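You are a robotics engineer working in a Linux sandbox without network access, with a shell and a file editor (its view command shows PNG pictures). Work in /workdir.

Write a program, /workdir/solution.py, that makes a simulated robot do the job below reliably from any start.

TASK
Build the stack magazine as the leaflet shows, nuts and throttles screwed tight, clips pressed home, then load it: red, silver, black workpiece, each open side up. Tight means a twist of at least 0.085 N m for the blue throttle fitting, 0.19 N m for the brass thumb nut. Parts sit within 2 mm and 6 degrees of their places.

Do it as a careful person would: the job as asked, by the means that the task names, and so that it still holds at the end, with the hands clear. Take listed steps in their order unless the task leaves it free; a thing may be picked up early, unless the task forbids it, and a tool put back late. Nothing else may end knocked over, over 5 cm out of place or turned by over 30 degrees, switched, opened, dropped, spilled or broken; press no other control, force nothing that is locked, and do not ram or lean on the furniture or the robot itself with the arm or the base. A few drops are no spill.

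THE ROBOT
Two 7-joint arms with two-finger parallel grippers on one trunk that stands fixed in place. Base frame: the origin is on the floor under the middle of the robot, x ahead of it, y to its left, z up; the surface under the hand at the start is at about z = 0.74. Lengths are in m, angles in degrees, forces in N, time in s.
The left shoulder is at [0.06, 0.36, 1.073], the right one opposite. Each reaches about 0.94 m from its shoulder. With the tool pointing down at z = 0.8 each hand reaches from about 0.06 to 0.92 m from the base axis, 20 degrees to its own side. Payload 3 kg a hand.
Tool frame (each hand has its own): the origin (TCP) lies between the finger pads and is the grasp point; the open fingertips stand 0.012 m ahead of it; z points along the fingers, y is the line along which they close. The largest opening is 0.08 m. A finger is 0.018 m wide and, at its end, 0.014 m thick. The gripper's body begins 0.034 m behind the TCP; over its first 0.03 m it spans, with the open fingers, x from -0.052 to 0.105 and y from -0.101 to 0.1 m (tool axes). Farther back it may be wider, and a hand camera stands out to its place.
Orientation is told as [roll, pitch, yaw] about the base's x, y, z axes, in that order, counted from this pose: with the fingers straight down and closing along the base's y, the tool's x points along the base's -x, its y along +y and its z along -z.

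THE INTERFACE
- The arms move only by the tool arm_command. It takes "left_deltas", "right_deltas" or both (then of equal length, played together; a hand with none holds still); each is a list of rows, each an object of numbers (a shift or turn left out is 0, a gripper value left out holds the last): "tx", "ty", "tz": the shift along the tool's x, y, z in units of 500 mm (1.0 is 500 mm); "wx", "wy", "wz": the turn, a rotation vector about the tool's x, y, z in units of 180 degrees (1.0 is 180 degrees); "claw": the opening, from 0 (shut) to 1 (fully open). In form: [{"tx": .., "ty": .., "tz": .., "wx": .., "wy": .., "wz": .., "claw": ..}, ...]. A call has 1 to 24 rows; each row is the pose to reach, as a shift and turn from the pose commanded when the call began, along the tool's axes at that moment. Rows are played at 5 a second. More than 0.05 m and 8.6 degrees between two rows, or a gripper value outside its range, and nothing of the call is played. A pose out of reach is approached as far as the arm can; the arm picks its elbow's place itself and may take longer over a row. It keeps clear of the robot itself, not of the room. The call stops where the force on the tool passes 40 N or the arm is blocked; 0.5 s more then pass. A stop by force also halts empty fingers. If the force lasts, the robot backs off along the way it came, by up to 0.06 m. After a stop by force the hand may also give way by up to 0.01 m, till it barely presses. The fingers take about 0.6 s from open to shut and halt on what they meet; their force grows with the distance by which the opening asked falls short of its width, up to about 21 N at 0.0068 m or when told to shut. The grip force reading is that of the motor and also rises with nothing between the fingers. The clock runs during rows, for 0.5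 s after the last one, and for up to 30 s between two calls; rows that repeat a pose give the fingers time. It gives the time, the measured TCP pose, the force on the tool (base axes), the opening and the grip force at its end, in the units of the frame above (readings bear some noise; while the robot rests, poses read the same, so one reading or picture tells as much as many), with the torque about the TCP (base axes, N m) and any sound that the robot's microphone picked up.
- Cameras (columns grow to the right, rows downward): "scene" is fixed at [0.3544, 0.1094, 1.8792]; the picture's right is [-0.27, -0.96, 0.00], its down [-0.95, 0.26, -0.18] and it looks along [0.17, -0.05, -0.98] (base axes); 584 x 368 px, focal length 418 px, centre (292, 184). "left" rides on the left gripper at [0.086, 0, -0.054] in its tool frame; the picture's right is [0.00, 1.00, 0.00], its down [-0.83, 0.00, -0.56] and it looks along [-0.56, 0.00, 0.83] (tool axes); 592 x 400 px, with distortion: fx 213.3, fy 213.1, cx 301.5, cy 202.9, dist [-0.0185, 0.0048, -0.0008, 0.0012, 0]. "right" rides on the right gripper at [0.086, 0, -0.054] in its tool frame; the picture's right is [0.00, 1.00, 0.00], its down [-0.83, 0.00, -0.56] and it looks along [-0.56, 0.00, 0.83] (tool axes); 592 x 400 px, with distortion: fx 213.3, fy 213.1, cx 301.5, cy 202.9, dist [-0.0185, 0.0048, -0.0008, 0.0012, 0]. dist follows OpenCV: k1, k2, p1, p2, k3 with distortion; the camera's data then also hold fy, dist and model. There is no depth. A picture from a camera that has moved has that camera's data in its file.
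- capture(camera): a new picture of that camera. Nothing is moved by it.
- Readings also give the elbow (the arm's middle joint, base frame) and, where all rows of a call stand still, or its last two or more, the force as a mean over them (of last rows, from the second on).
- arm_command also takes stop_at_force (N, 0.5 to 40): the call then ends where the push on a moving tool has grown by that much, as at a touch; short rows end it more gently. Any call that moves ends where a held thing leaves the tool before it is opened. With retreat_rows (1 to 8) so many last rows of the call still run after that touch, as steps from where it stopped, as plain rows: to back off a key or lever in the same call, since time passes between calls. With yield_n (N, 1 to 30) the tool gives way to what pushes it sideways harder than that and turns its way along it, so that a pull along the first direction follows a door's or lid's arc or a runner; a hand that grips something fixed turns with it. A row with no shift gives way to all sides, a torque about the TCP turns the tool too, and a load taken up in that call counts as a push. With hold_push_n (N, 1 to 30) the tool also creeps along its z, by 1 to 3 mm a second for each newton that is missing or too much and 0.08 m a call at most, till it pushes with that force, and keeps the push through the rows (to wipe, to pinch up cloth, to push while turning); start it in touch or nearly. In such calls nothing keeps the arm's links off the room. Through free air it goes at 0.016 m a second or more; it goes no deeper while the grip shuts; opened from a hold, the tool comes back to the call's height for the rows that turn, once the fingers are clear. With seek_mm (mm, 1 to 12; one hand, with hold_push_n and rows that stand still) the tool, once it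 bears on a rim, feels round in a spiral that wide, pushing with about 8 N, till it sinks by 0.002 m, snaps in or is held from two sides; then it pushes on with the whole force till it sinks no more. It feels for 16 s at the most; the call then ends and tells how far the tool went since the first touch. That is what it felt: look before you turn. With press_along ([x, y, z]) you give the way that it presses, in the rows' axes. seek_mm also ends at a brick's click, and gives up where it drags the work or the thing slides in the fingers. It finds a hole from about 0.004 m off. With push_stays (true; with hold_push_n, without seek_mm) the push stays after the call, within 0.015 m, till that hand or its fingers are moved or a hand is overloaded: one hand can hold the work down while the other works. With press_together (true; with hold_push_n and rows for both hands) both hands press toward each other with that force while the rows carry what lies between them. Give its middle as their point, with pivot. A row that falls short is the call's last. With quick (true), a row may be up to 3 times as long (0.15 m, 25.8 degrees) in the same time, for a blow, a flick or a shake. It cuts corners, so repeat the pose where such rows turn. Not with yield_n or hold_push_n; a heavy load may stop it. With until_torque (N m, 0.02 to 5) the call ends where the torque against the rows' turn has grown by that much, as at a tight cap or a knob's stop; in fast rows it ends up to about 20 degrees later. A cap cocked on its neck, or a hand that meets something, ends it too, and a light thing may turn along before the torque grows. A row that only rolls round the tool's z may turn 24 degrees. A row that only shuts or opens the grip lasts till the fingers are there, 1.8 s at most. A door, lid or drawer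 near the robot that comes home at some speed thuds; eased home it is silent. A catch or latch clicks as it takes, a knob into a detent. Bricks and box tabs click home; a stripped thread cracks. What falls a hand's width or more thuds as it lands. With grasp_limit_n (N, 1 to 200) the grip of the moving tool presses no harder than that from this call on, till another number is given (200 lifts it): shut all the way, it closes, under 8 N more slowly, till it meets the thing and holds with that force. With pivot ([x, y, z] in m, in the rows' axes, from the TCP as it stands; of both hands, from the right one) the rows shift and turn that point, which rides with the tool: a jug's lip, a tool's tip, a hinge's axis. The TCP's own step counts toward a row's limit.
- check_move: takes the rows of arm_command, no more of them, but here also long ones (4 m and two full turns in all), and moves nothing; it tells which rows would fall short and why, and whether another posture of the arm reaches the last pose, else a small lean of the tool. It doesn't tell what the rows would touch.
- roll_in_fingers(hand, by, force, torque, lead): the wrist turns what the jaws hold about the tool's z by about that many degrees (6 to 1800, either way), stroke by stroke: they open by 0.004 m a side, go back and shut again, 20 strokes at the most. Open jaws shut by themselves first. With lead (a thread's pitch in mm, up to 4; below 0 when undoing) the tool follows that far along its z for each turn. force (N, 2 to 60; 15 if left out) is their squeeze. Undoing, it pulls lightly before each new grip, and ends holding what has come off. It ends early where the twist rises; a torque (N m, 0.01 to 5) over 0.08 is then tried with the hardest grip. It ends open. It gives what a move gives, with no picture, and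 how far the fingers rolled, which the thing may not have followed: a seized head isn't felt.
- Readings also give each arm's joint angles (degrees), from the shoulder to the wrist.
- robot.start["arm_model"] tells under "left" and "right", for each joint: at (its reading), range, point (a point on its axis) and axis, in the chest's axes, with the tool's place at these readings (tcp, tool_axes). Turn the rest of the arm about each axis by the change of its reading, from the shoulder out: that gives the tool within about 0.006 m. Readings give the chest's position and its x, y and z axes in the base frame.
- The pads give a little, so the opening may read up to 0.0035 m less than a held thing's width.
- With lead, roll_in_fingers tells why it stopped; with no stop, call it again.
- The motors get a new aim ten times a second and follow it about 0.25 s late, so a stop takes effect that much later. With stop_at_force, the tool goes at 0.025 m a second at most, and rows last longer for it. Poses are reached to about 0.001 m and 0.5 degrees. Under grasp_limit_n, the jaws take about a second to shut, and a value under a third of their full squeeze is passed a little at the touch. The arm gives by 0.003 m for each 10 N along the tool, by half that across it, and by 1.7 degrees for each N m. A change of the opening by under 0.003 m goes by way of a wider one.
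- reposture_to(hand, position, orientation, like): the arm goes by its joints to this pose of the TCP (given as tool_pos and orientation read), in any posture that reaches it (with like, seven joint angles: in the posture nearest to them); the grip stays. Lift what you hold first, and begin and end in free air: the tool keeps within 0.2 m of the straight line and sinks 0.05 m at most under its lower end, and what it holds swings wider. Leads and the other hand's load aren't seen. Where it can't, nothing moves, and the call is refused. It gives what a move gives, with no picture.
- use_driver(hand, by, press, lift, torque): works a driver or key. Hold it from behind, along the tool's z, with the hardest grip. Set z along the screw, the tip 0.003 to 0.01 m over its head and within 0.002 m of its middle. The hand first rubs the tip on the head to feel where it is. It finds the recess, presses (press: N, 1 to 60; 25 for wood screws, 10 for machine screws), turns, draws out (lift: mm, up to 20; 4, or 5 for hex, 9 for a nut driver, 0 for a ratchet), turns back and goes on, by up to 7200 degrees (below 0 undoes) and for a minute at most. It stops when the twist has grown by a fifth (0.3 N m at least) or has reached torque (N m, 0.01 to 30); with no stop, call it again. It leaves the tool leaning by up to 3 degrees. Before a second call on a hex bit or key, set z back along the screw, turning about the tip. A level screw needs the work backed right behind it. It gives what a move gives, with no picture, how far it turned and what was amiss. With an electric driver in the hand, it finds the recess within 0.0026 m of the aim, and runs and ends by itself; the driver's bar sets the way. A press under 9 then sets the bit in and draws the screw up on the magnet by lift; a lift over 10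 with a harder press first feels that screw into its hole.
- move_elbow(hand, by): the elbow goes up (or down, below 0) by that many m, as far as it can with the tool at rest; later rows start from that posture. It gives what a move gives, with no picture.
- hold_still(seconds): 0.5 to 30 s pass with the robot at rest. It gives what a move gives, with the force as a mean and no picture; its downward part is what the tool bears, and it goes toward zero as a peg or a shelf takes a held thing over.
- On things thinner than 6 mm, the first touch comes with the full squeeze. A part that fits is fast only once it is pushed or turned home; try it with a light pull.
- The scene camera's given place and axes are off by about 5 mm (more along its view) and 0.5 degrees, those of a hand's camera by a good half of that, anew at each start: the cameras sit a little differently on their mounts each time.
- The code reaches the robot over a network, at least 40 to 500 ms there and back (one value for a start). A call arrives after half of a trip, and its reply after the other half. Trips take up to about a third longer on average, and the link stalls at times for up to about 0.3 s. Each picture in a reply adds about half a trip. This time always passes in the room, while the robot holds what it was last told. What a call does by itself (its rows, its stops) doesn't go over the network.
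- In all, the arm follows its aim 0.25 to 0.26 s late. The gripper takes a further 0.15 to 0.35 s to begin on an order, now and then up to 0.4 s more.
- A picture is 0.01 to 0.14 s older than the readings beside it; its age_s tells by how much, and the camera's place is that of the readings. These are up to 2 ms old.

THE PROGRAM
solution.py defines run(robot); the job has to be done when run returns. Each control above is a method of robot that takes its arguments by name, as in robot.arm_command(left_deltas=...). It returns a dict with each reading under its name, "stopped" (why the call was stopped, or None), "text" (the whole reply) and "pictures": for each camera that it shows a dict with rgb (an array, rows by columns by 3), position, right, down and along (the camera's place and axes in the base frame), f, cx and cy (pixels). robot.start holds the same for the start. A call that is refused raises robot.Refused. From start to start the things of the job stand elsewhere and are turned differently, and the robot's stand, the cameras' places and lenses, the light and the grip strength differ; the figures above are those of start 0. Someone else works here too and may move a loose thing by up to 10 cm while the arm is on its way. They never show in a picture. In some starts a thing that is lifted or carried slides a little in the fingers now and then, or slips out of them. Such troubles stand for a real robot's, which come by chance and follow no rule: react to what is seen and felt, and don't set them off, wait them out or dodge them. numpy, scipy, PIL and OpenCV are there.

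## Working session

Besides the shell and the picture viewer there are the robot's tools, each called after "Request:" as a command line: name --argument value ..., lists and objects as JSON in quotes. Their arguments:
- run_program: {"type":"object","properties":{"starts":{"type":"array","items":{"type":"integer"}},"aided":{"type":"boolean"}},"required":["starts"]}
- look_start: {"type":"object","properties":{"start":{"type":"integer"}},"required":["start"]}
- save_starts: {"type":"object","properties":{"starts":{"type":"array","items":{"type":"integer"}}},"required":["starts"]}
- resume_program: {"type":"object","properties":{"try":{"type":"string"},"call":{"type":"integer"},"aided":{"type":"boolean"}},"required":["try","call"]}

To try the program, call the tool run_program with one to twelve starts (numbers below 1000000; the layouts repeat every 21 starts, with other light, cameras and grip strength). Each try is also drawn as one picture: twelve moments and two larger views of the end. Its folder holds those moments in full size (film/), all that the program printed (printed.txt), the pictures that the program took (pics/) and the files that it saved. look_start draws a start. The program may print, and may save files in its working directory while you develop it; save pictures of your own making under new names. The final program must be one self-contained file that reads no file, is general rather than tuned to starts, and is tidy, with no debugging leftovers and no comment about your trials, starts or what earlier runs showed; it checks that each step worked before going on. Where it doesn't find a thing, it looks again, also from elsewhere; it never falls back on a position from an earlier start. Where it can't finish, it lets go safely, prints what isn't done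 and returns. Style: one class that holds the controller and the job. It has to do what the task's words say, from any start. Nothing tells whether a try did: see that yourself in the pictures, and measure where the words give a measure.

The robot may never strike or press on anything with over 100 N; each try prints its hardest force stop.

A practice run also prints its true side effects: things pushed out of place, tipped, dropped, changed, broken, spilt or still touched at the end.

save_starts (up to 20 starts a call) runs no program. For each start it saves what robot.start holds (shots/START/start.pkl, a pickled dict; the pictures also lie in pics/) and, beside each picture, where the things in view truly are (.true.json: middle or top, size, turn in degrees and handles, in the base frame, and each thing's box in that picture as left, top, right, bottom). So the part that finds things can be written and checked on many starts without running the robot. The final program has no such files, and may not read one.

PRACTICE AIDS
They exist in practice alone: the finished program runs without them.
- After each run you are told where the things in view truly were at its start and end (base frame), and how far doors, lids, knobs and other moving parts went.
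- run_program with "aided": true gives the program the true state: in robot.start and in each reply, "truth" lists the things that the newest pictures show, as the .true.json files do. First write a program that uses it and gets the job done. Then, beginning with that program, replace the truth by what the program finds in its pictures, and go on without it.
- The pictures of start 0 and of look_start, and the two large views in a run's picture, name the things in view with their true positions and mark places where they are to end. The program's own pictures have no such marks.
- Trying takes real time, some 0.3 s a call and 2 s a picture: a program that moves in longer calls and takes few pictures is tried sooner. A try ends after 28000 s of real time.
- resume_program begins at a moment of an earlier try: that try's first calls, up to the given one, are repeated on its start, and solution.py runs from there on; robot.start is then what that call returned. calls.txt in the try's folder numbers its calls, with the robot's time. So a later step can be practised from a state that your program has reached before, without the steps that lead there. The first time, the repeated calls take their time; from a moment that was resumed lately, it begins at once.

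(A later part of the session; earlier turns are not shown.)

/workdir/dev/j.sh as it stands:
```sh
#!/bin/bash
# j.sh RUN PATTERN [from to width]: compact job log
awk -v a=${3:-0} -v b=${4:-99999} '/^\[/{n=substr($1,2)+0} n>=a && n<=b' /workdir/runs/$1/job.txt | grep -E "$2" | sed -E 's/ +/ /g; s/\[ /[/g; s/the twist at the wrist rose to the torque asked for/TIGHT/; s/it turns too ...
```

```bash
cd /workdir; for k in 13 3 10; do echo "--- $k"; dev/j.sh 018_start$k '!|==|roll|heard|try|plan.*->' | grep -v 'try: \|CRASH' | sed -E 's/roll ([0-9]+)\.0 ([0-9]+) \[([-0-9]+)[.0-9]* ([-0-9]+)[.0-9]* ([.0-9]+) ?\]/r\1\/\2@\3,\4,\5/' | cut -c1-110 | awk '{k=$0; sub(/^\[[0-9]+\]/,"",k); if(k!=p) print; p=k}' | head -52 | tr '\n' ';' ; echo; done
```

```text
--- 13
[32] == 0 cylinder t=52;[46] heard snap;[50] == 1 throttle t=117;[70] r720/6@708,199,797.5;[73] r372/5@708,197,798.7 TIGHT;[75] r64/2@708,198,800. TIGHT;[79] == 2 throttle t=261;[100] r720/6@716,110,798.3;[102] r354/5@715,111,798.6 TIGHT;[104] r352/9@715,112,800.1;[105] r43/2@716,112,800.5 TIGHT;[107] r49/2@714,110,799.9 TIGHT;[113] try 0.161;[114] r300/4@715,110,800.4;[117] == 3 rail t=524;[135] == 4 rail t=558;[143] !stop row 2 (left hand): the held thing left the tool;[143] !! call the rail slipped out of the fingers;[143] == 4 rail t=573;[149] !located rail [885.6 382.3 748.1] -166 tilt 90 ['[885.6 382.3 748.1] -166 tilt 90 m0.91 s0.80 c1.00', '[;[149] plan rail [885.6 382.3 748.1] -166 tilt 90 l lean 33 x 0 slant 0 cost 22 -> [606.5 120. 814.5] 180 tilt ;[164] plan rail [606.7 120.4 814.5] 180 tilt 90 l lean 57 x 0 slant 0 cost 25 -> [606.5 100. 814.5] 180 tilt 9;[178] plan rail [606.4 100.3 814.5] 180 tilt 90 l lean 57 x 0 slant 0 cost 25 -> [606.5 100. 814.5] 180 tilt 9;[192] plan rail [606.1 99.5 814.5] 180 tilt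 90 l lean 57 x 0 slant 0 cost 25 -> [606.5 100. 814.5] 180 tilt 90;[206] plan rail [606.1 99.3 814.5] 180 tilt 90 l lean 57 x 0 slant 0 cost 25 -> [606.5 100. 814.5] 180 tilt 90;[220] plan rail [606.9 99.8 814.5] 180 tilt 90 l lean 57 x 0 slant 0 cost 25 -> [606.5 100. 814.5] 180 tilt 90;[234] plan rail [606.8 99.4 814.5] 180 tilt 90 l lean 57 x 0 slant 0 cost 25 -> [606.5 100. 814.5] 180 tilt 90;[248] plan rail [606.8 100.3 814.5] 180 tilt 90 l lean 57 x 0 slant 0 cost 25 -> [606.5 100. 814.5] 180 tilt 9;[262] plan rail [607.5 100.1 814.5] 180 tilt 90 l lean 57 x 0 slant 0 cost 25 -> [606.5 100. 814.5] 180 tilt 9;[276] plan rail [606.6 100.8 814.5] 180 tilt 90 l lean 57 x 0 slant 0 cost 25 -> [606.5 100. 814.5] 180 tilt 9;[290] plan rail [606.8 100.2 814.5] 180 tilt 90 l lean 57 x 0 slant 0 cost 25 -> [606.5 100. 814.5] 180 tilt 9;[304] plan rail [607. 100.6 814.5] 180 tilt 90 l lean 57 x 0 slant 0 cost 25 -> [606.5 100. 814.5] 180 tilt 90;[318] !! fetch the rail could not be picked up;[318] == 4 rail t=821;[318] plan rail [607. 100.7 814.5] 180 tilt 90 l lean 57 x 0 slant 0 cost 25 -> [606.5 100. 814.5] 180 tilt 90;[332] plan rail [607. 99.6 814.5] 180 tilt 90 l lean 57 x 0 slant 0 cost 25 -> [606.5 100. 814.5] 180 tilt 90;[346] plan rail [605.9 100.1 814.5] 180 tilt 90 l lean 57 x 0 slant 0 cost 25 -> [606.5 100. 814.5] 180 tilt 9;[360] plan rail [607. 100.4 814.5] 180 tilt 90 l lean 57 x 0 slant 0 cost 25 -> [606.5 100. 814.5] 180 tilt 90;[374] plan rail [606.4 100.5 814.5] 180 tilt 90 l lean 57 x 0 slant 0 cost 25 -> [606.5 100. 814.5] 180 tilt 9;[388] plan rail [606.9 99.9 814.5] 180 tilt 90 l lean 57 x 0 slant 0 cost 25 -> [606.5 100. 814.5] 180 tilt 90;[402] plan rail [606.4 100.3 814.5] 180 tilt 90 l lean 57 x 0 slant 0 cost 25 -> [606.5 100. 814.5] 180 tilt 9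;[416] plan rail [606.4 99.7 814.5] 180 tilt 90 l lean 57 x 0 slant 0 cost 25 -> [606.5 100. 814.5] 180 tilt 90;[430] plan rail [606.1 98.8 814.5] 180 tilt 90 l lean 57 x 0 slant 0 cost 25 -> [606.5 100. 814.5] 180 tilt 90;[444] plan rail [607.1 100.6 814.5] 180 tilt 90 l lean 57 x 0 slant 0 cost 25 -> [606.5 100. 814.5] 180 tilt 9;[458] plan rail [607.1 99.6 814.5] 180 tilt 90 l lean 57 x 0 slant 0 cost 25 -> [606.5 100. 814.5] 180 tilt 90;[460] !unseen rail s0.20 c0.88 #1 d [-1. -5. 0.1 0.3 0.1 -2.7];[460] !not picked gap 80.0;[466] !located rail [691.5 -36.3 753.1] 100 tilt 75 ['[606.9 108.2 815.4] 1 tilt 90 m0.87 s0.73 c0.98', '[691.;[466] !! next_move no hand can get at the rail;[466] == 4 rail t=1024;[466] !! next_move no hand can get at the rail;[466] == 4 rail t=1024;
--- 3
[32] == 0 cylinder t=60;[45] heard snap;[49] == 1 throttle t=124;[69] r720/6@769,134,798.2;[71] r345/5@769,134,797.7 TIGHT;[73] r2/2@769,134,799.6 TIGHT;[77] == 2 throttle t=263;[97] r720/6@779,47,798.;[99] r334/5@779,47,798. TIGHT;[102] r2/2@779,47,799.4 TIGHT;[108] try 0.161;[109] r300/3@781,47,799.6;[112] == 3 rail t=439;[112] plan rail [670.2 371.4 740. ] -3 l lean 0 x 0 slant 0 cost 14 -> [520. 160. 740.] 90;[145] == 4 rail t=511;[145] plan rail [889.2 321.8 740. ] -2 l lean 20 x 0 slant 0 cost 61 -> [520. 120. 740.] 90;[179] == 5 bridge t=597;[195] == 6 nut t=627;[203] !stop row 8 (right hand): the held thing left the tool;[203] !! call the nut slipped out of the fingers;[203] == 6 nut t=644;[204] heard thud, thud;[228] !located nut [526.1 -39.5 781.8] 39 tilt 176 ['[525.6 -38.1 740. ] 0 m1.07 s0.78 c0.84', '[526.1 -39.5 7;[249] r720/6@762,-63,813.6;[251] r720/6@762,-63,812.9;[253] r720/6@762,-64,813.7;[255] r720/6@762,-64,816.7;[257] r720/6@761,-65,816.4;[259] r720/6@760,-63,816.7;[261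] r720/6@759,-64,816.7;[263] r720/6@758,-65,817.6;[266] r720/6@758,-64,816.6;[269] !! screw the nut did not come tight;[269] == 6 nut t=1263;[278] r370/5@758,-64,816.7 TIGHT;[280] r720/6@757,-65,817.;[282] r720/7@757,-64,816.5;[285] r294/4@756,-65,815.4 TIGHT;[286] r720/5@754,-64,816.5;[288] r720/5@754,-65,816.8;[290] r720/5@753,-65,816.5;[294] r720/5@751,-66,815.9;[297] !! screw the nut did not come tight;[297] == 6 nut t=1792;[306] !located plate [778.8 -22. 740. ] -86 ['[778.8 -22. 740. ] -86 m0.59 s0.52 c0.90', '[945.5 0.9 740. ] -8;[306] !plate plate s0.52 c0.90 d [-1.7 1.1 0. 0. -0. 0.5];[312] r0/0@761,-65,822.4 the jaws are shut, and hold nothing;[327] r0/0@760,-65,822.2 the jaws are shut, and hold nothing;[336] r0/0@760,-64,822.2 the jaws are shut, and hold nothing;[339] !! screw the nut did not come tight;[339] == 6 nut t=1871;[347] r720/6@751,-66,816.7;
--- 10
[32] == 0 cylinder t=57;[32] plan cylinder [389.1 299.9 740. ] -75 l lean 20 x 3 slant 0 cost 16 -> [380. 220. 740.] 30;[61] heard snap;[65] == 1 throttle t=154;[88] r720/5@596,-116,798.2;[91] r323/4@596,-117,799.3 TIGHT;[92] r2/2@595,-117,799.4 TIGHT;[96] == 2 throttle t=303;[121] r720/5@590,-28,798.5;[124] r355/5@590,-28,799.4 TIGHT pop;[132] heard snap;[140] r2/2@590,-29,799.5 TIGHT;[146] try 0.161;[147] r300/3@590,-28,800.4;[150] == 3 rail t=531;[167] == 4 rail t=566;[184] == 5 bridge t=599;[203] == 6 nut t=638;[227] r720/5@614,80,814.6;[229] r720/5@614,80,814.2;[231] r720/5@614,80,814.5;[233] r720/5@614,80,819.;[235] r720/5@613,80,817.6;[237] r720/6@614,80,818.1;[239] r720/6@614,80,817.8;[241] r720/6@614,81,817.2;[243] r720/6@614,81,817.3;[246] !! screw the nut did not come tight;[246] == 6 nut t=1213;[253] r390/5@614,81,817.5 TIGHT;[255] r720/6@613,81,818.4;[258] r720/6@614,81,817.7;[261] r720/6@614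,82,818.6;[263] r720/6@614,81,818.4;[265] r720/6@614,82,818.1;[268] r720/6@614,81,818.5;[270] r720/6@615,82,819.3;[272] r720/6@614,82,817.6;[275] !! screw the nut did not come tight;[275] == 6 nut t=1764;[282] r720/5@613,84,818.5;[284] r720/5@613,84,817.1;[286] r720/5@613,83,818.2;[288] r720/5@613,83,818.6;[291] r720/5@614,84,818.;[293] r720/5@614,84,817.6;[295] r720/5@614,84,819.1;[297] r72/3@614,83,816.9 TIGHT;[299] r720/6@615,84,818.5;[302] !! screw the nut did not come tight;[302] == 6 nut t=2278;[309] r720/5@614,84,818.9;
```

```bash
cd /workdir; ls; wc -l dev/src/*.py; ls dev; ls runs | tail -30
```

```text
dev
pics
runs
shots
solution.py
start0
v
  246 dev/src/a_geom.py
  269 dev/src/b_see.py
  350 dev/src/c_plan.py
  632 dev/src/d_job.py
  120 dev/src/z_dev.py
 1617 total
base0.py
c1.py
c2.py
c3.py
c4.py
c5.py
c6.py
c7.py
c8.py
cal1.pkl
cal10.pkl
cal11.pkl
cal12.pkl
cal2.pkl
cal3.pkl
cal4.pkl
cal5.pkl
cal6.pkl
cal7.pkl
cal8.pkl
cal9.pkl
col.pkl
d1.pkl
d2.pkl
d2.py
dims.py
e0.py
e1.py
e2.py
e3.py
e4.py
hist.py
j.sh
lg.sh
main.py
map1.pkl
map10.pkl
map11.pkl
map12.pkl
map2.pkl
map3.pkl
map4.pkl
map5.pkl
map6.pkl
map7.pkl
map8.pkl
map9.pkl
mk.py
mont.py
o1
o2
off.py
old
src
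t1.py
tk.py
truth.pkl
vis0.py
006_start10
006_start11
006_start12
006_start2
006_start3
006_start4
006_start5
006_start6
006_start7
006_start8
006_start9
007_start1
007_start10
008_start1
009_start1
010_start1
011_start1
012_start1
013_start1
014_start0
015_start0
016_start1
017_start0
017_start13
017_start14
018_start0
018_start10
018_start13
018_start3
018_start4
```

```bash
cd /workdir/dev; cat src/c_plan.py
```

```text
# ---------------------------------------------------------------- room to move

CELL = 0.002
CORNER = np.array([0.0, -1.0])
SPOTS = grid(np.arange(700) * CELL + CORNER[0], np.arange(1000) * CELL + CORNER[1])
MARGINS = (0.002, 0.006, 0.014)
CARD_SLOPE, CARD_HEIGHT = np.tan(np.radians(60)), 0.26


def disc(radius):
    return cv2.getStructuringElement(cv2.MORPH_ELLIPSE, (2 * int(round(radius)) + 1,) * 2)


def cells(points):
    index = np.rint((points[..., :2] - CORNER) / CELL).astype(int)
    return np.clip(index[..., 1], 0, SPOTS.shape[0] - 1), np.clip(index[..., 0], 0, SPOTS.shape[1] - 1)


def with_parts(heights, parts):
    """A copy of a map of heights over the table with these parts added."""
    heights = heights.copy()
    for part in parts:
        low, high = (cells(corner) for corner in bounds(part.shape, part.frame))
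        patch = slice(low[0], high[0] + 1), slice(low[1], high[1] + 1)
        heights[patch] = np.maximum(heights[patch], top_view(part.shape, part.frame, SPOTS[patch])[1] - TABLE)
    return heights


def map_furniture(views, parts, plate):
    """Heights of all that is on the table but is no part, and where the table is bare or holds only parts."""
    spots, green = SPOTS[::2, ::2], COLOURS.index("table")
    bare = cv2.morphologyEx(np.uint8(colour_map(views, at_height(spots, TABLE))[..., green] > 0.2), cv2.MORPH_OPEN, disc(1))
    _, index, stats, _ = cv2.connectedComponentsWithStats(bare)
    main = np.uint8(index == 1 + stats[1:, cv2.CC_STAT_AREA].argmax())
    top = cv2.fillConvexPoly(np.zeros_like(main), cv2.convexHull(cv2.findNonZero(main)), 1)
    near_parts = cv2.dilate(np.uint8(with_parts(np.zeros(SPOTS.shape[:2]), parts)[::2, ::2] > 0), disc(7))
    taken = (cv2.erode(top, disc(3)) > 0) & (bare == 0) & (near_parts == 0)
    heights, rising = np.zeros(taken.shape, np.float32), taken.copy()
    for level in np.arange(0.012, CARD_HEIGHT, 0.012):
        heights[rising] = level
        if rising.any():
            column = at_height(spots[rising], TABLE + level)
            column = np.resize(column, (len(column) // 1000 + 1, 1000, 3))
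            rising[rising] = colour_map(views, column)[..., green].ravel()[:np.sum(rising)] < 0.1
    _, index, stats, middles = cv2.connectedComponentsWithStats(np.uint8(taken))
    large = [i for i in range(1, len(stats)) if stats[i, cv2.CC_STAT_AREA] * (2 * CELL) ** 2 > 0.03]
    if large:
        card = index == min(large, key=lambda i: abs(middles[i, 1] * 2 * CELL + CORNER[1] - plate.frame[1, 3]))
        foot = np.array([spots[row, card[row].argmax()] for row in np.flatnonzero(card.any(1))])
        foot = foot[foot[:, 0] <= np.percentile(foot[:, 0], 60)]
        slant, start = np.polyfit(foot[:, 1], foot[:, 0], 1)
        behind = spots[..., 0] - slant * spots[..., 1] - start + 2 * CELL
        card = cv2.fillConvexPoly(np.zeros_like(main), cv2.convexHull(cv2.findNonZero(np.uint8(card))), 1) > 0
        heights[card] = np.clip(behind * CARD_SLOPE, 0.004, CARD_HEIGHT)[card]
    free = cv2.erode(top, disc(3)) & np.uint8(heights == 0)
    return [cv2.resize(m, SPOTS.shape[1::-1], interpolation=cv2.INTER_NEAREST) for m in (heights, free)]


def padded(heights):
    """The heights in the base frame, grown all round by each of the margins."""
    heights = np.float32(heights)
    return [TABLE + np.maximum(cv2.dilate(np.where(heights > 0, heights + np.float32(m), 0), disc(m / CELL)), 0.001)
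            for m in MARGINS]


def skin(shape, step):
    """Points on the faces of the boxes round a shape's solids."""
    points = []
    for s in shape:
        ticks = [np.linspace(a, b, int((b - a) / step) + 2) for a, b in zip(s.low, s.high)]
        block = np.stack(np.meshgrid(*ticks), -1).reshape(-1, 3)
        points.append(block[np.any((block == s.low) | (block == s.high), 1)])
    return np.concatenate(points)


BODY = np.r_[skin([box(-18, 18, -101, 101, -34, -34), box(-52, -28, -17, 17, -44, -44), box(70, 89, -13, 13, -43, -43)], 0.009),
             skin([box(-24, 24, -102, 102, -100, -50), box(-52, 106, -17, 17, -100, -62), box(-50, 50, -85, 85, -150, -100),
                   box(-55, 55, -55, 55, -270, -150)], 0.024)]


def finger_points(gap):
    return skin([box(-half, half, side * (gap * 500 + inner), side * (gap * 500 + outer), z0, z1) for side in (-1, 1)
                 for inner, outer, half, z0, z1 in ((0, 14, 9, -12, 12), (2, 21, 10, -34, -12))], 0.007)


@cache
def hand_points(gap):
    return np.r_[finger_points(gap), BODY]


def headroom(points, heights):
    """How high the lowest of these points is over a map of heights."""
    return (points[..., 2] - heights[cells(points)]).min(-1)


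def side_of(hand):
    return 1 if hand == "left" else -1


def other_hand(hand):
    return HANDS[hand == "left"]


def nearer_hand(point):
    return HANDS[int(point[1] < 0)]


def shoulder(hand):
    return np.array([0.06, 0.36 * side_of(hand), 1.073])


def stretch(hand, tool):
    """The distance from the shoulder to the wrist; the arm is straight at 0.719 m."""
    offset = tool[:3, 3] - 0.207 * tool[:3, 2] - shoulder(hand)
    along = offset @ tool[:3, 2]
    return np.hypot(along, norm(offset - along * tool[:3, 2]) - 0.088)


def lean_of(tool):
    """The rotation vector that takes straight down to where the fingers point."""
    axis = np.cross(-UP, tool[:3, 2])
    return axis / (norm(axis) + 1e-12) * np.arctan2(norm(axis), -tool[2, 2])


def middle_yaw(hand, point):
    """The yaw at which the last joint is in the middle of its range when the tool is at this point."""
    offset = point - shoulder(hand)
    return np.degrees(np.arctan2(offset[1], offset[0])) - 45 * side_of(hand)


def wrist_turn(hand, tool):
    """How far the last joint is from the middle of its range, which is 164 degrees either way."""
    return wrap(heading(inv(twist(np.r_[0, 0, 0, lean_of(tool)])) @ tool @ DOWN) - middle_yaw(hand, tool[:3, 3]))


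def tool_at(point, lean, yaw):
    return twist(np.r_[point, lean]) @ turn("z", yaw) @ DOWN


def raised(frame, height):
    return shift(z=height) @ frame


def pose_cost(hand, tool, points, maps):
    """What speaks against this pose of the hand: inf if it is out of reach or would touch something."""
    reach = stretch(hand, tool)
    if not 0.3 < reach < 0.714 or tool[1, 3] * side_of(hand) < -0.25:
        return np.inf
    wrist, placed = abs(wrist_turn(hand, tool)), apply(tool, points)
    spots = cells(placed)
    tight = [np.any(placed[:, 2] < heights[spots]) for heights in maps]
    if tight[0] or wrist > 154:
        return np.inf
    return (3 * tight[1] + tight[2] + (max(reach - 0.66, 0) / 0.03) ** 2 + (max(reach - 0.704, 0) / 0.004) ** 2
            + (max(wrist - 90, 0) / 45) ** 3 + wrist / 400 + (np.degrees(norm(lean_of(tool))) / 15) ** 1.5)


def route(hand, start, goal, points, heights, stride):
    """Poses from start to goal, as low as lets these points (tool frame) pass over the heights."""
    ends = [np.r_[end[:3, 3], lean_of(end), middle_yaw(hand, end[:3, 3]) + wrist_turn(hand, end)] for end in (start, goal)]
    scale, ways = np.array([1, 1, 0, 0.2, 0.2, 0.2, 0.002]), []
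    for limit in (2.0, *(max(ends[0][0], ends[1][0]) - np.array([0.06, 0.12, 0.2]))):
        corners = np.array([ends[0], ends[0], ends[1], ends[1]])
        corners[1:3, 0] = np.minimum(corners[1:3, 0], limit)
        trail = np.concatenate([np.linspace(a, b, 2 + int(norm((b - a) * scale) / 0.01)) for a, b in zip(corners, corners[1:])])
        floor = np.array([s[2] + 0.004 - headroom(apply(tool_at(s[:3], s[3:6], s[6]), points), heights) for s in trail])
        floor[[0, -1]] = np.maximum(floor[[0, -1]], corners[[0, -1], 2])
        along = np.r_[0, np.cumsum(norm(np.diff(trail, axis=0) * scale, axis=1))]
        trail[:, 2] = np.max(floor - 0.6 * np.maximum(np.abs(along - along[:, None]) - 0.015, 0), 1)
        ways.append(np.array([ends[0], *trail, ends[1]]))
    trail = min(ways, key=lambda way: norm(np.diff(way[:, :3], axis=0) * [1, 1, 3], axis=1).sum())
    pace = np.array([stride, stride, 0.8 * stride, 0.1, 0.1, 0.1, 7.0])
    clock = np.r_[0, np.cumsum(norm(np.diff(trail, axis=0) / pace, axis=1) + 1e-6)]
    ticks = np.unique(np.r_[0.5, clock[1], np.arange(1.5, clock[-1] - 1.2), clock[-2], clock[-1] - np.array([1.2, 0.5, 0.15])].round(2))
    states = np.stack([np.interp(ticks[ticks > 0], clock, column) for column in trail.T], 1)
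    return [tool_at(s[:3], s[3:6], s[6]) for s in states] + [goal]


# ---------------------------------------------------------------- the parts and the leaflet

def kind(period, count, grips, entry=0.0, clips=False, thread=0.0, torque=0.0, turn_at=0.0, relay=8):
    """Symmetry in degrees (0: round), how many there are, the grips, and how the part goes into its place.

    A grip is (x, height of the fingertips, yaw of the jaws, width, cost) in the part's frame, in mm and degrees.
    The part goes `entry` mm deep into its place, the last `thread` mm of that by being screwed, with the TCP
    `turn_at` mm over its seat.
    `relay` is the cost of setting it down on the way, which is high for parts that topple easily.
    """
    return Record(period=period, count=count, grips=grips, entry=entry * MM, clips=clips, thread=thread * MM,
                  torque=torque, turn_at=turn_at * MM, relay=relay)


def new_part(name, frame, carrier=None):
    return Record(name=name, shape=SHAPES[name], frame=frame, carrier=carrier, lost=False, misses=[])


def both_ways(x, tip, yaw, width, cost):
    return [(x, tip, yaw, width, cost), (x, tip, yaw + 180, width, cost)]


LOOSE_GRIP = 10
KINDS = {
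    "plate": kind(360, 1, []),
    "holder": kind(360, 1, []),
    "bridge": kind(180, 1, [(0, 9.5, yaw, 58, 0) for yaw in range(0, 180, 15)], 20),
    "rail": kind(180, 2, [(x, 11, 0, 16, (x / 14) ** 2 / 1.5) for x in (0, 25, -25, 45, -45, 66, -66)], 47),
    "cylinder": kind(360, 1, both_ways(3, 3, 0, 18, 0) + both_ways(-44, 6, 0, 22, LOOSE_GRIP)
                     + both_ways(44, 6, 0, 22, LOOSE_GRIP), 10, clips=True),
    "pusher": kind(360, 1, both_ways(-17, 7, 0, 41, 0) + both_ways(11.2, 14.5, 90, 73.7, 7)
                   + both_ways(30, 7, 0, 41, LOOSE_GRIP), 27),
    "tube": kind(0, 1, [(0, 45, 0, 49.6, 0)], 11.5),
    "red workpiece": kind(0, 1, [(0, 14, 0, 39.6, 0)], 11),
    "stop": kind(180, 1, [(0, 8, 90, 18, 1), (0, 8, 0, 55.5, 0)], 7.5),
    "silver workpiece": kind(0, 1, [(0, 14, 0, 39.6, 0)], 11),
    "black workpiece": kind(0, 1, [(0, 14, 0, 39.6, 0)], 11),
    "nut": kind(0, 2, [(0, 14.5, 0, 24.2, 0)], 11.5, thread=5.9, torque=0.24, turn_at=26.7),
    "throttle": kind(0, 2, [(0, 16, 0, 16, 0)], 6.3, thread=2.3, torque=0.115, turn_at=23.5, relay=30),
    "sensor": kind(360, 1, both_ways(0, 8, 0, 25.2, 0) + both_ways(-1.6, 8, 90, 18.7, LOOSE_GRIP), 6.5, clips=True),
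    "pin": kind(0, 1, [(0, 19.5, 0, 13.6, 0)], 17.2, relay=40),
    "reed": kind(180, 2, [(0, 9, 0, 23.2, 0)], 12.3, clips=True),
}
REVERSIBLE = ("rail", "tube")
LEAD = 0.8
PITCHES = (0, 10, -10, 20, -20, 30, -30, 40, 50)
QUARTER_TURNS = ((0, -33), (0, -26), (0, -15), (180, 57), (180, 65))
SLANTS = [(roll, skew) for roll in (0, 10, -10, 19, -19, 27, -27) for skew in (0, 15, -15, 30, -30)]


def upright(frame):
    return frame[2, 2] > np.cos(np.radians(25))


def spins(name, frame):
    """The turns about its own axis that leave a part at this frame as it is."""
    return [turn("z", yaw) for yaw in range(0, 360, (KINDS[name].period or 15) if upright(frame) else 360)]


def rests(name):
    """The ways in which a part can stand or lie at the origin, upright first."""
    turns = [turn("y", 90), turn("x", 90), turn("y", -90), turn("x", -90)][:{0: 1, 180: 2, 360: 4}[KINDS[name].period]]
    turns += [turn("x", 180)] * (name not in REVERSIBLE)
    return [np.eye(4)] + [resting(SHAPES[name], rotation) for rotation in turns if KINDS[name].grips]


def resting(shape, rotation):
    low, high = bounds(shape, rotation)
    return shift(*-(low + high)[:2] / 2, -low[2]) @ rotation


def grip(footing, spec, pitch, roll=0, skew=0):
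    """A way to hold a part. Jaws that come at it rolled or skewed turn it square to themselves as they shut."""
    x, tip, yaw, width, cost = spec
    gap = round(min(width / np.cos(np.radians(skew)) + 45 * np.tan(np.radians(abs(skew))) + 11, 80)) * MM
    slanted = turn("z", skew) @ turn("x", roll) @ turn("y", pitch) @ DOWN
    lowest = apply(slanted, hand_points(gap)[:-len(BODY)])[:, 2].min()
    centre = footing @ shift(x * MM, 0, (2 if roll else tip) * MM - lowest) @ turn("z", yaw)
    cost += (LOOSE_GRIP + abs(roll) / 3 + abs(skew) / 4) * bool(roll or skew)
    return Record(approach=centre @ slanted, pose=centre @ turn("y", pitch) @ DOWN, width=width * MM, gap=gap, cost=cost)


@cache
def upright_grips(name, slanted):
    slants = SLANTS[1:] if slanted else SLANTS[:1]
    return [grip(np.eye(4), spec, pitch, *slant) for spec, pitch, slant in product(KINDS[name].grips, PITCHES, slants)
            if not slanted or spec[3] < 26]


def righting(part):
    """For a toppled part: its rest now, its rest after a quarter turn toward upright, and the grips for each move."""
    tipped = min(rests(part.name)[1:], key=lambda rest: -rest[2, :3] @ part.frame[2, :3])
    rotation = pose(rotation=(tipped if KINDS[part.name].period or part.frame[2, 2] < -0.7 else part.frame)[:3, :3])
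    for axis in (2, 0, 1):
        rising = rotation[:3, axis]
        rest = resting(part.shape, turn("z", 180 - np.degrees(np.arctan2(rising[1], rising[0]))) @ rotation)
        length, width, height = np.subtract(*bounds(part.shape, rest)[::-1]) / MM
        if abs(rising[2]) < 0.7 and width < 70:
            break
    x = 0 if length > 60 else 7 - length / 2
    tip = max(height / 2 - 10, 1.5)
    turning = [grip(inv(rest), (x, tip, yaw, width, 0), pitch) for yaw, pitch in QUARTER_TURNS]
    moving = [grip(inv(rest), (0, max(tip, height - 30), yaw, width, 0), pitch) for yaw, pitch in product((0, 180), PITCHES)]
    turned = resting(part.shape, pose(rotation=np.rint((turn("y", 90) @ rest)[:3, :3])))
    return rest, turned, *([g for g in grips if spares_body(part.shape, g)] for grips in (turning, moving))


def spares_body(shape, way):
    """Whether a part that is held in this way keeps clear of the hand's body."""
    low, high = bounds(shape)
    points = apply(way.pose, BODY)
    return not np.any(np.all((points > low - 0.002) & (points < high + 0.002), 1))


def holds(name, frame, ways, maps, taking=True):
    """Those of the ways (hand, grip) that work on a part at this frame, each at its best turn, the cheapest first."""
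    found, turns = [], spins(name, frame)
    for hand, grip in ways:
        tools = [frame @ spin @ (grip.approach if taking else grip.pose) for spin in turns]
        costs = [pose_cost(hand, tool, hand_points(grip.gap), maps) for tool in tools]
        best = np.argmin(costs)
        if costs[best] < np.inf:
            found.append(Record(cost=costs[best] + grip.cost, hand=hand, grip=grip, spin=turns[best]))
    return sorted(found, key=lambda hold: hold.cost)


def swings_free(part, hold, maps):
    """Whether the part meets nothing as slanted jaws turn it square."""
    swing, points = untwist(hold.grip.approach @ inv(hold.grip.pose)), skin(part.shape, 0.008)
    swept = np.concatenate([apply(part.frame @ hold.spin @ twist(swing * share), points) for share in (0.5, 1)])
    return maps[0][cells(swept)].max() < part.frame[2, 3] + 0.003


def best_of_each_hand(found):
    return [hold for hand in HANDS for hold in [h for h in found if h.hand == hand][:3]]


def cheapest(plans):
    return min(filter(None, plans), key=lambda plan: plan.cost, default=None)


def step(name, x, y, z, base=None, fall=0.0):
    """A step of the leaflet: which part goes where on the plate (mm), on which other part, and how far it falls."""
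    return Record(name=name, seat=shift(x * MM, y * MM, z * MM), base=base, fall=fall * MM)


def assembly(steps):
    return SHAPES["plate"] + [s for done in steps for s in moved(SHAPES[done.name], done.seat)]


LEAFLET = [
    step("rail", 80, -29.5, 14), step("rail", 80, 29.5, 14),
    step("stop", 165, 0, 14), step("pusher", 10, 0, 14),
    step("cylinder", -110, 0, 20.4),
    step("throttle", -154, 0, 36.1, "cylinder"), step("throttle", -66, 0, 36.1, "cylinder"),
    step("pin", -28, 0, 17.6, "cylinder"),
    step("sensor", 165, 0, 38.3, "stop"), step("reed", -130, 0, 28.1, "cylinder"), step("reed", -90, 0, 28.1, "cylinder"),
    step("bridge", 80, 0, 41),
    step("nut", 42, -29.5, 49), step("nut", 118, 29.5, 49),
    step("tube", 80, 0, 49.8, "bridge"),
    step("red workpiece", 80, 0, 14, "tube", 95), step("silver workpiece", 80, 0, 39, "tube", 70),
    step("black workpiece", 80, 0, 64, "tube", 45),
]
WORK_AREA = (0.24, 1.02, -0.6, 0.64)
STANDING = (8, 8, 0, 0, 0, 12)
PROPPED = (8, 8, 6, 12, 12, 12)
SLIDES = [np.eye(4), shift(z=0.004), shift(z=0.009), shift(0.005), shift(-0.005), turn("y", 8), turn("y", -8)]
LIKELY, SURE = 1.1, 1.6
AWKWARD = 45
ATTEMPTS = 6
```

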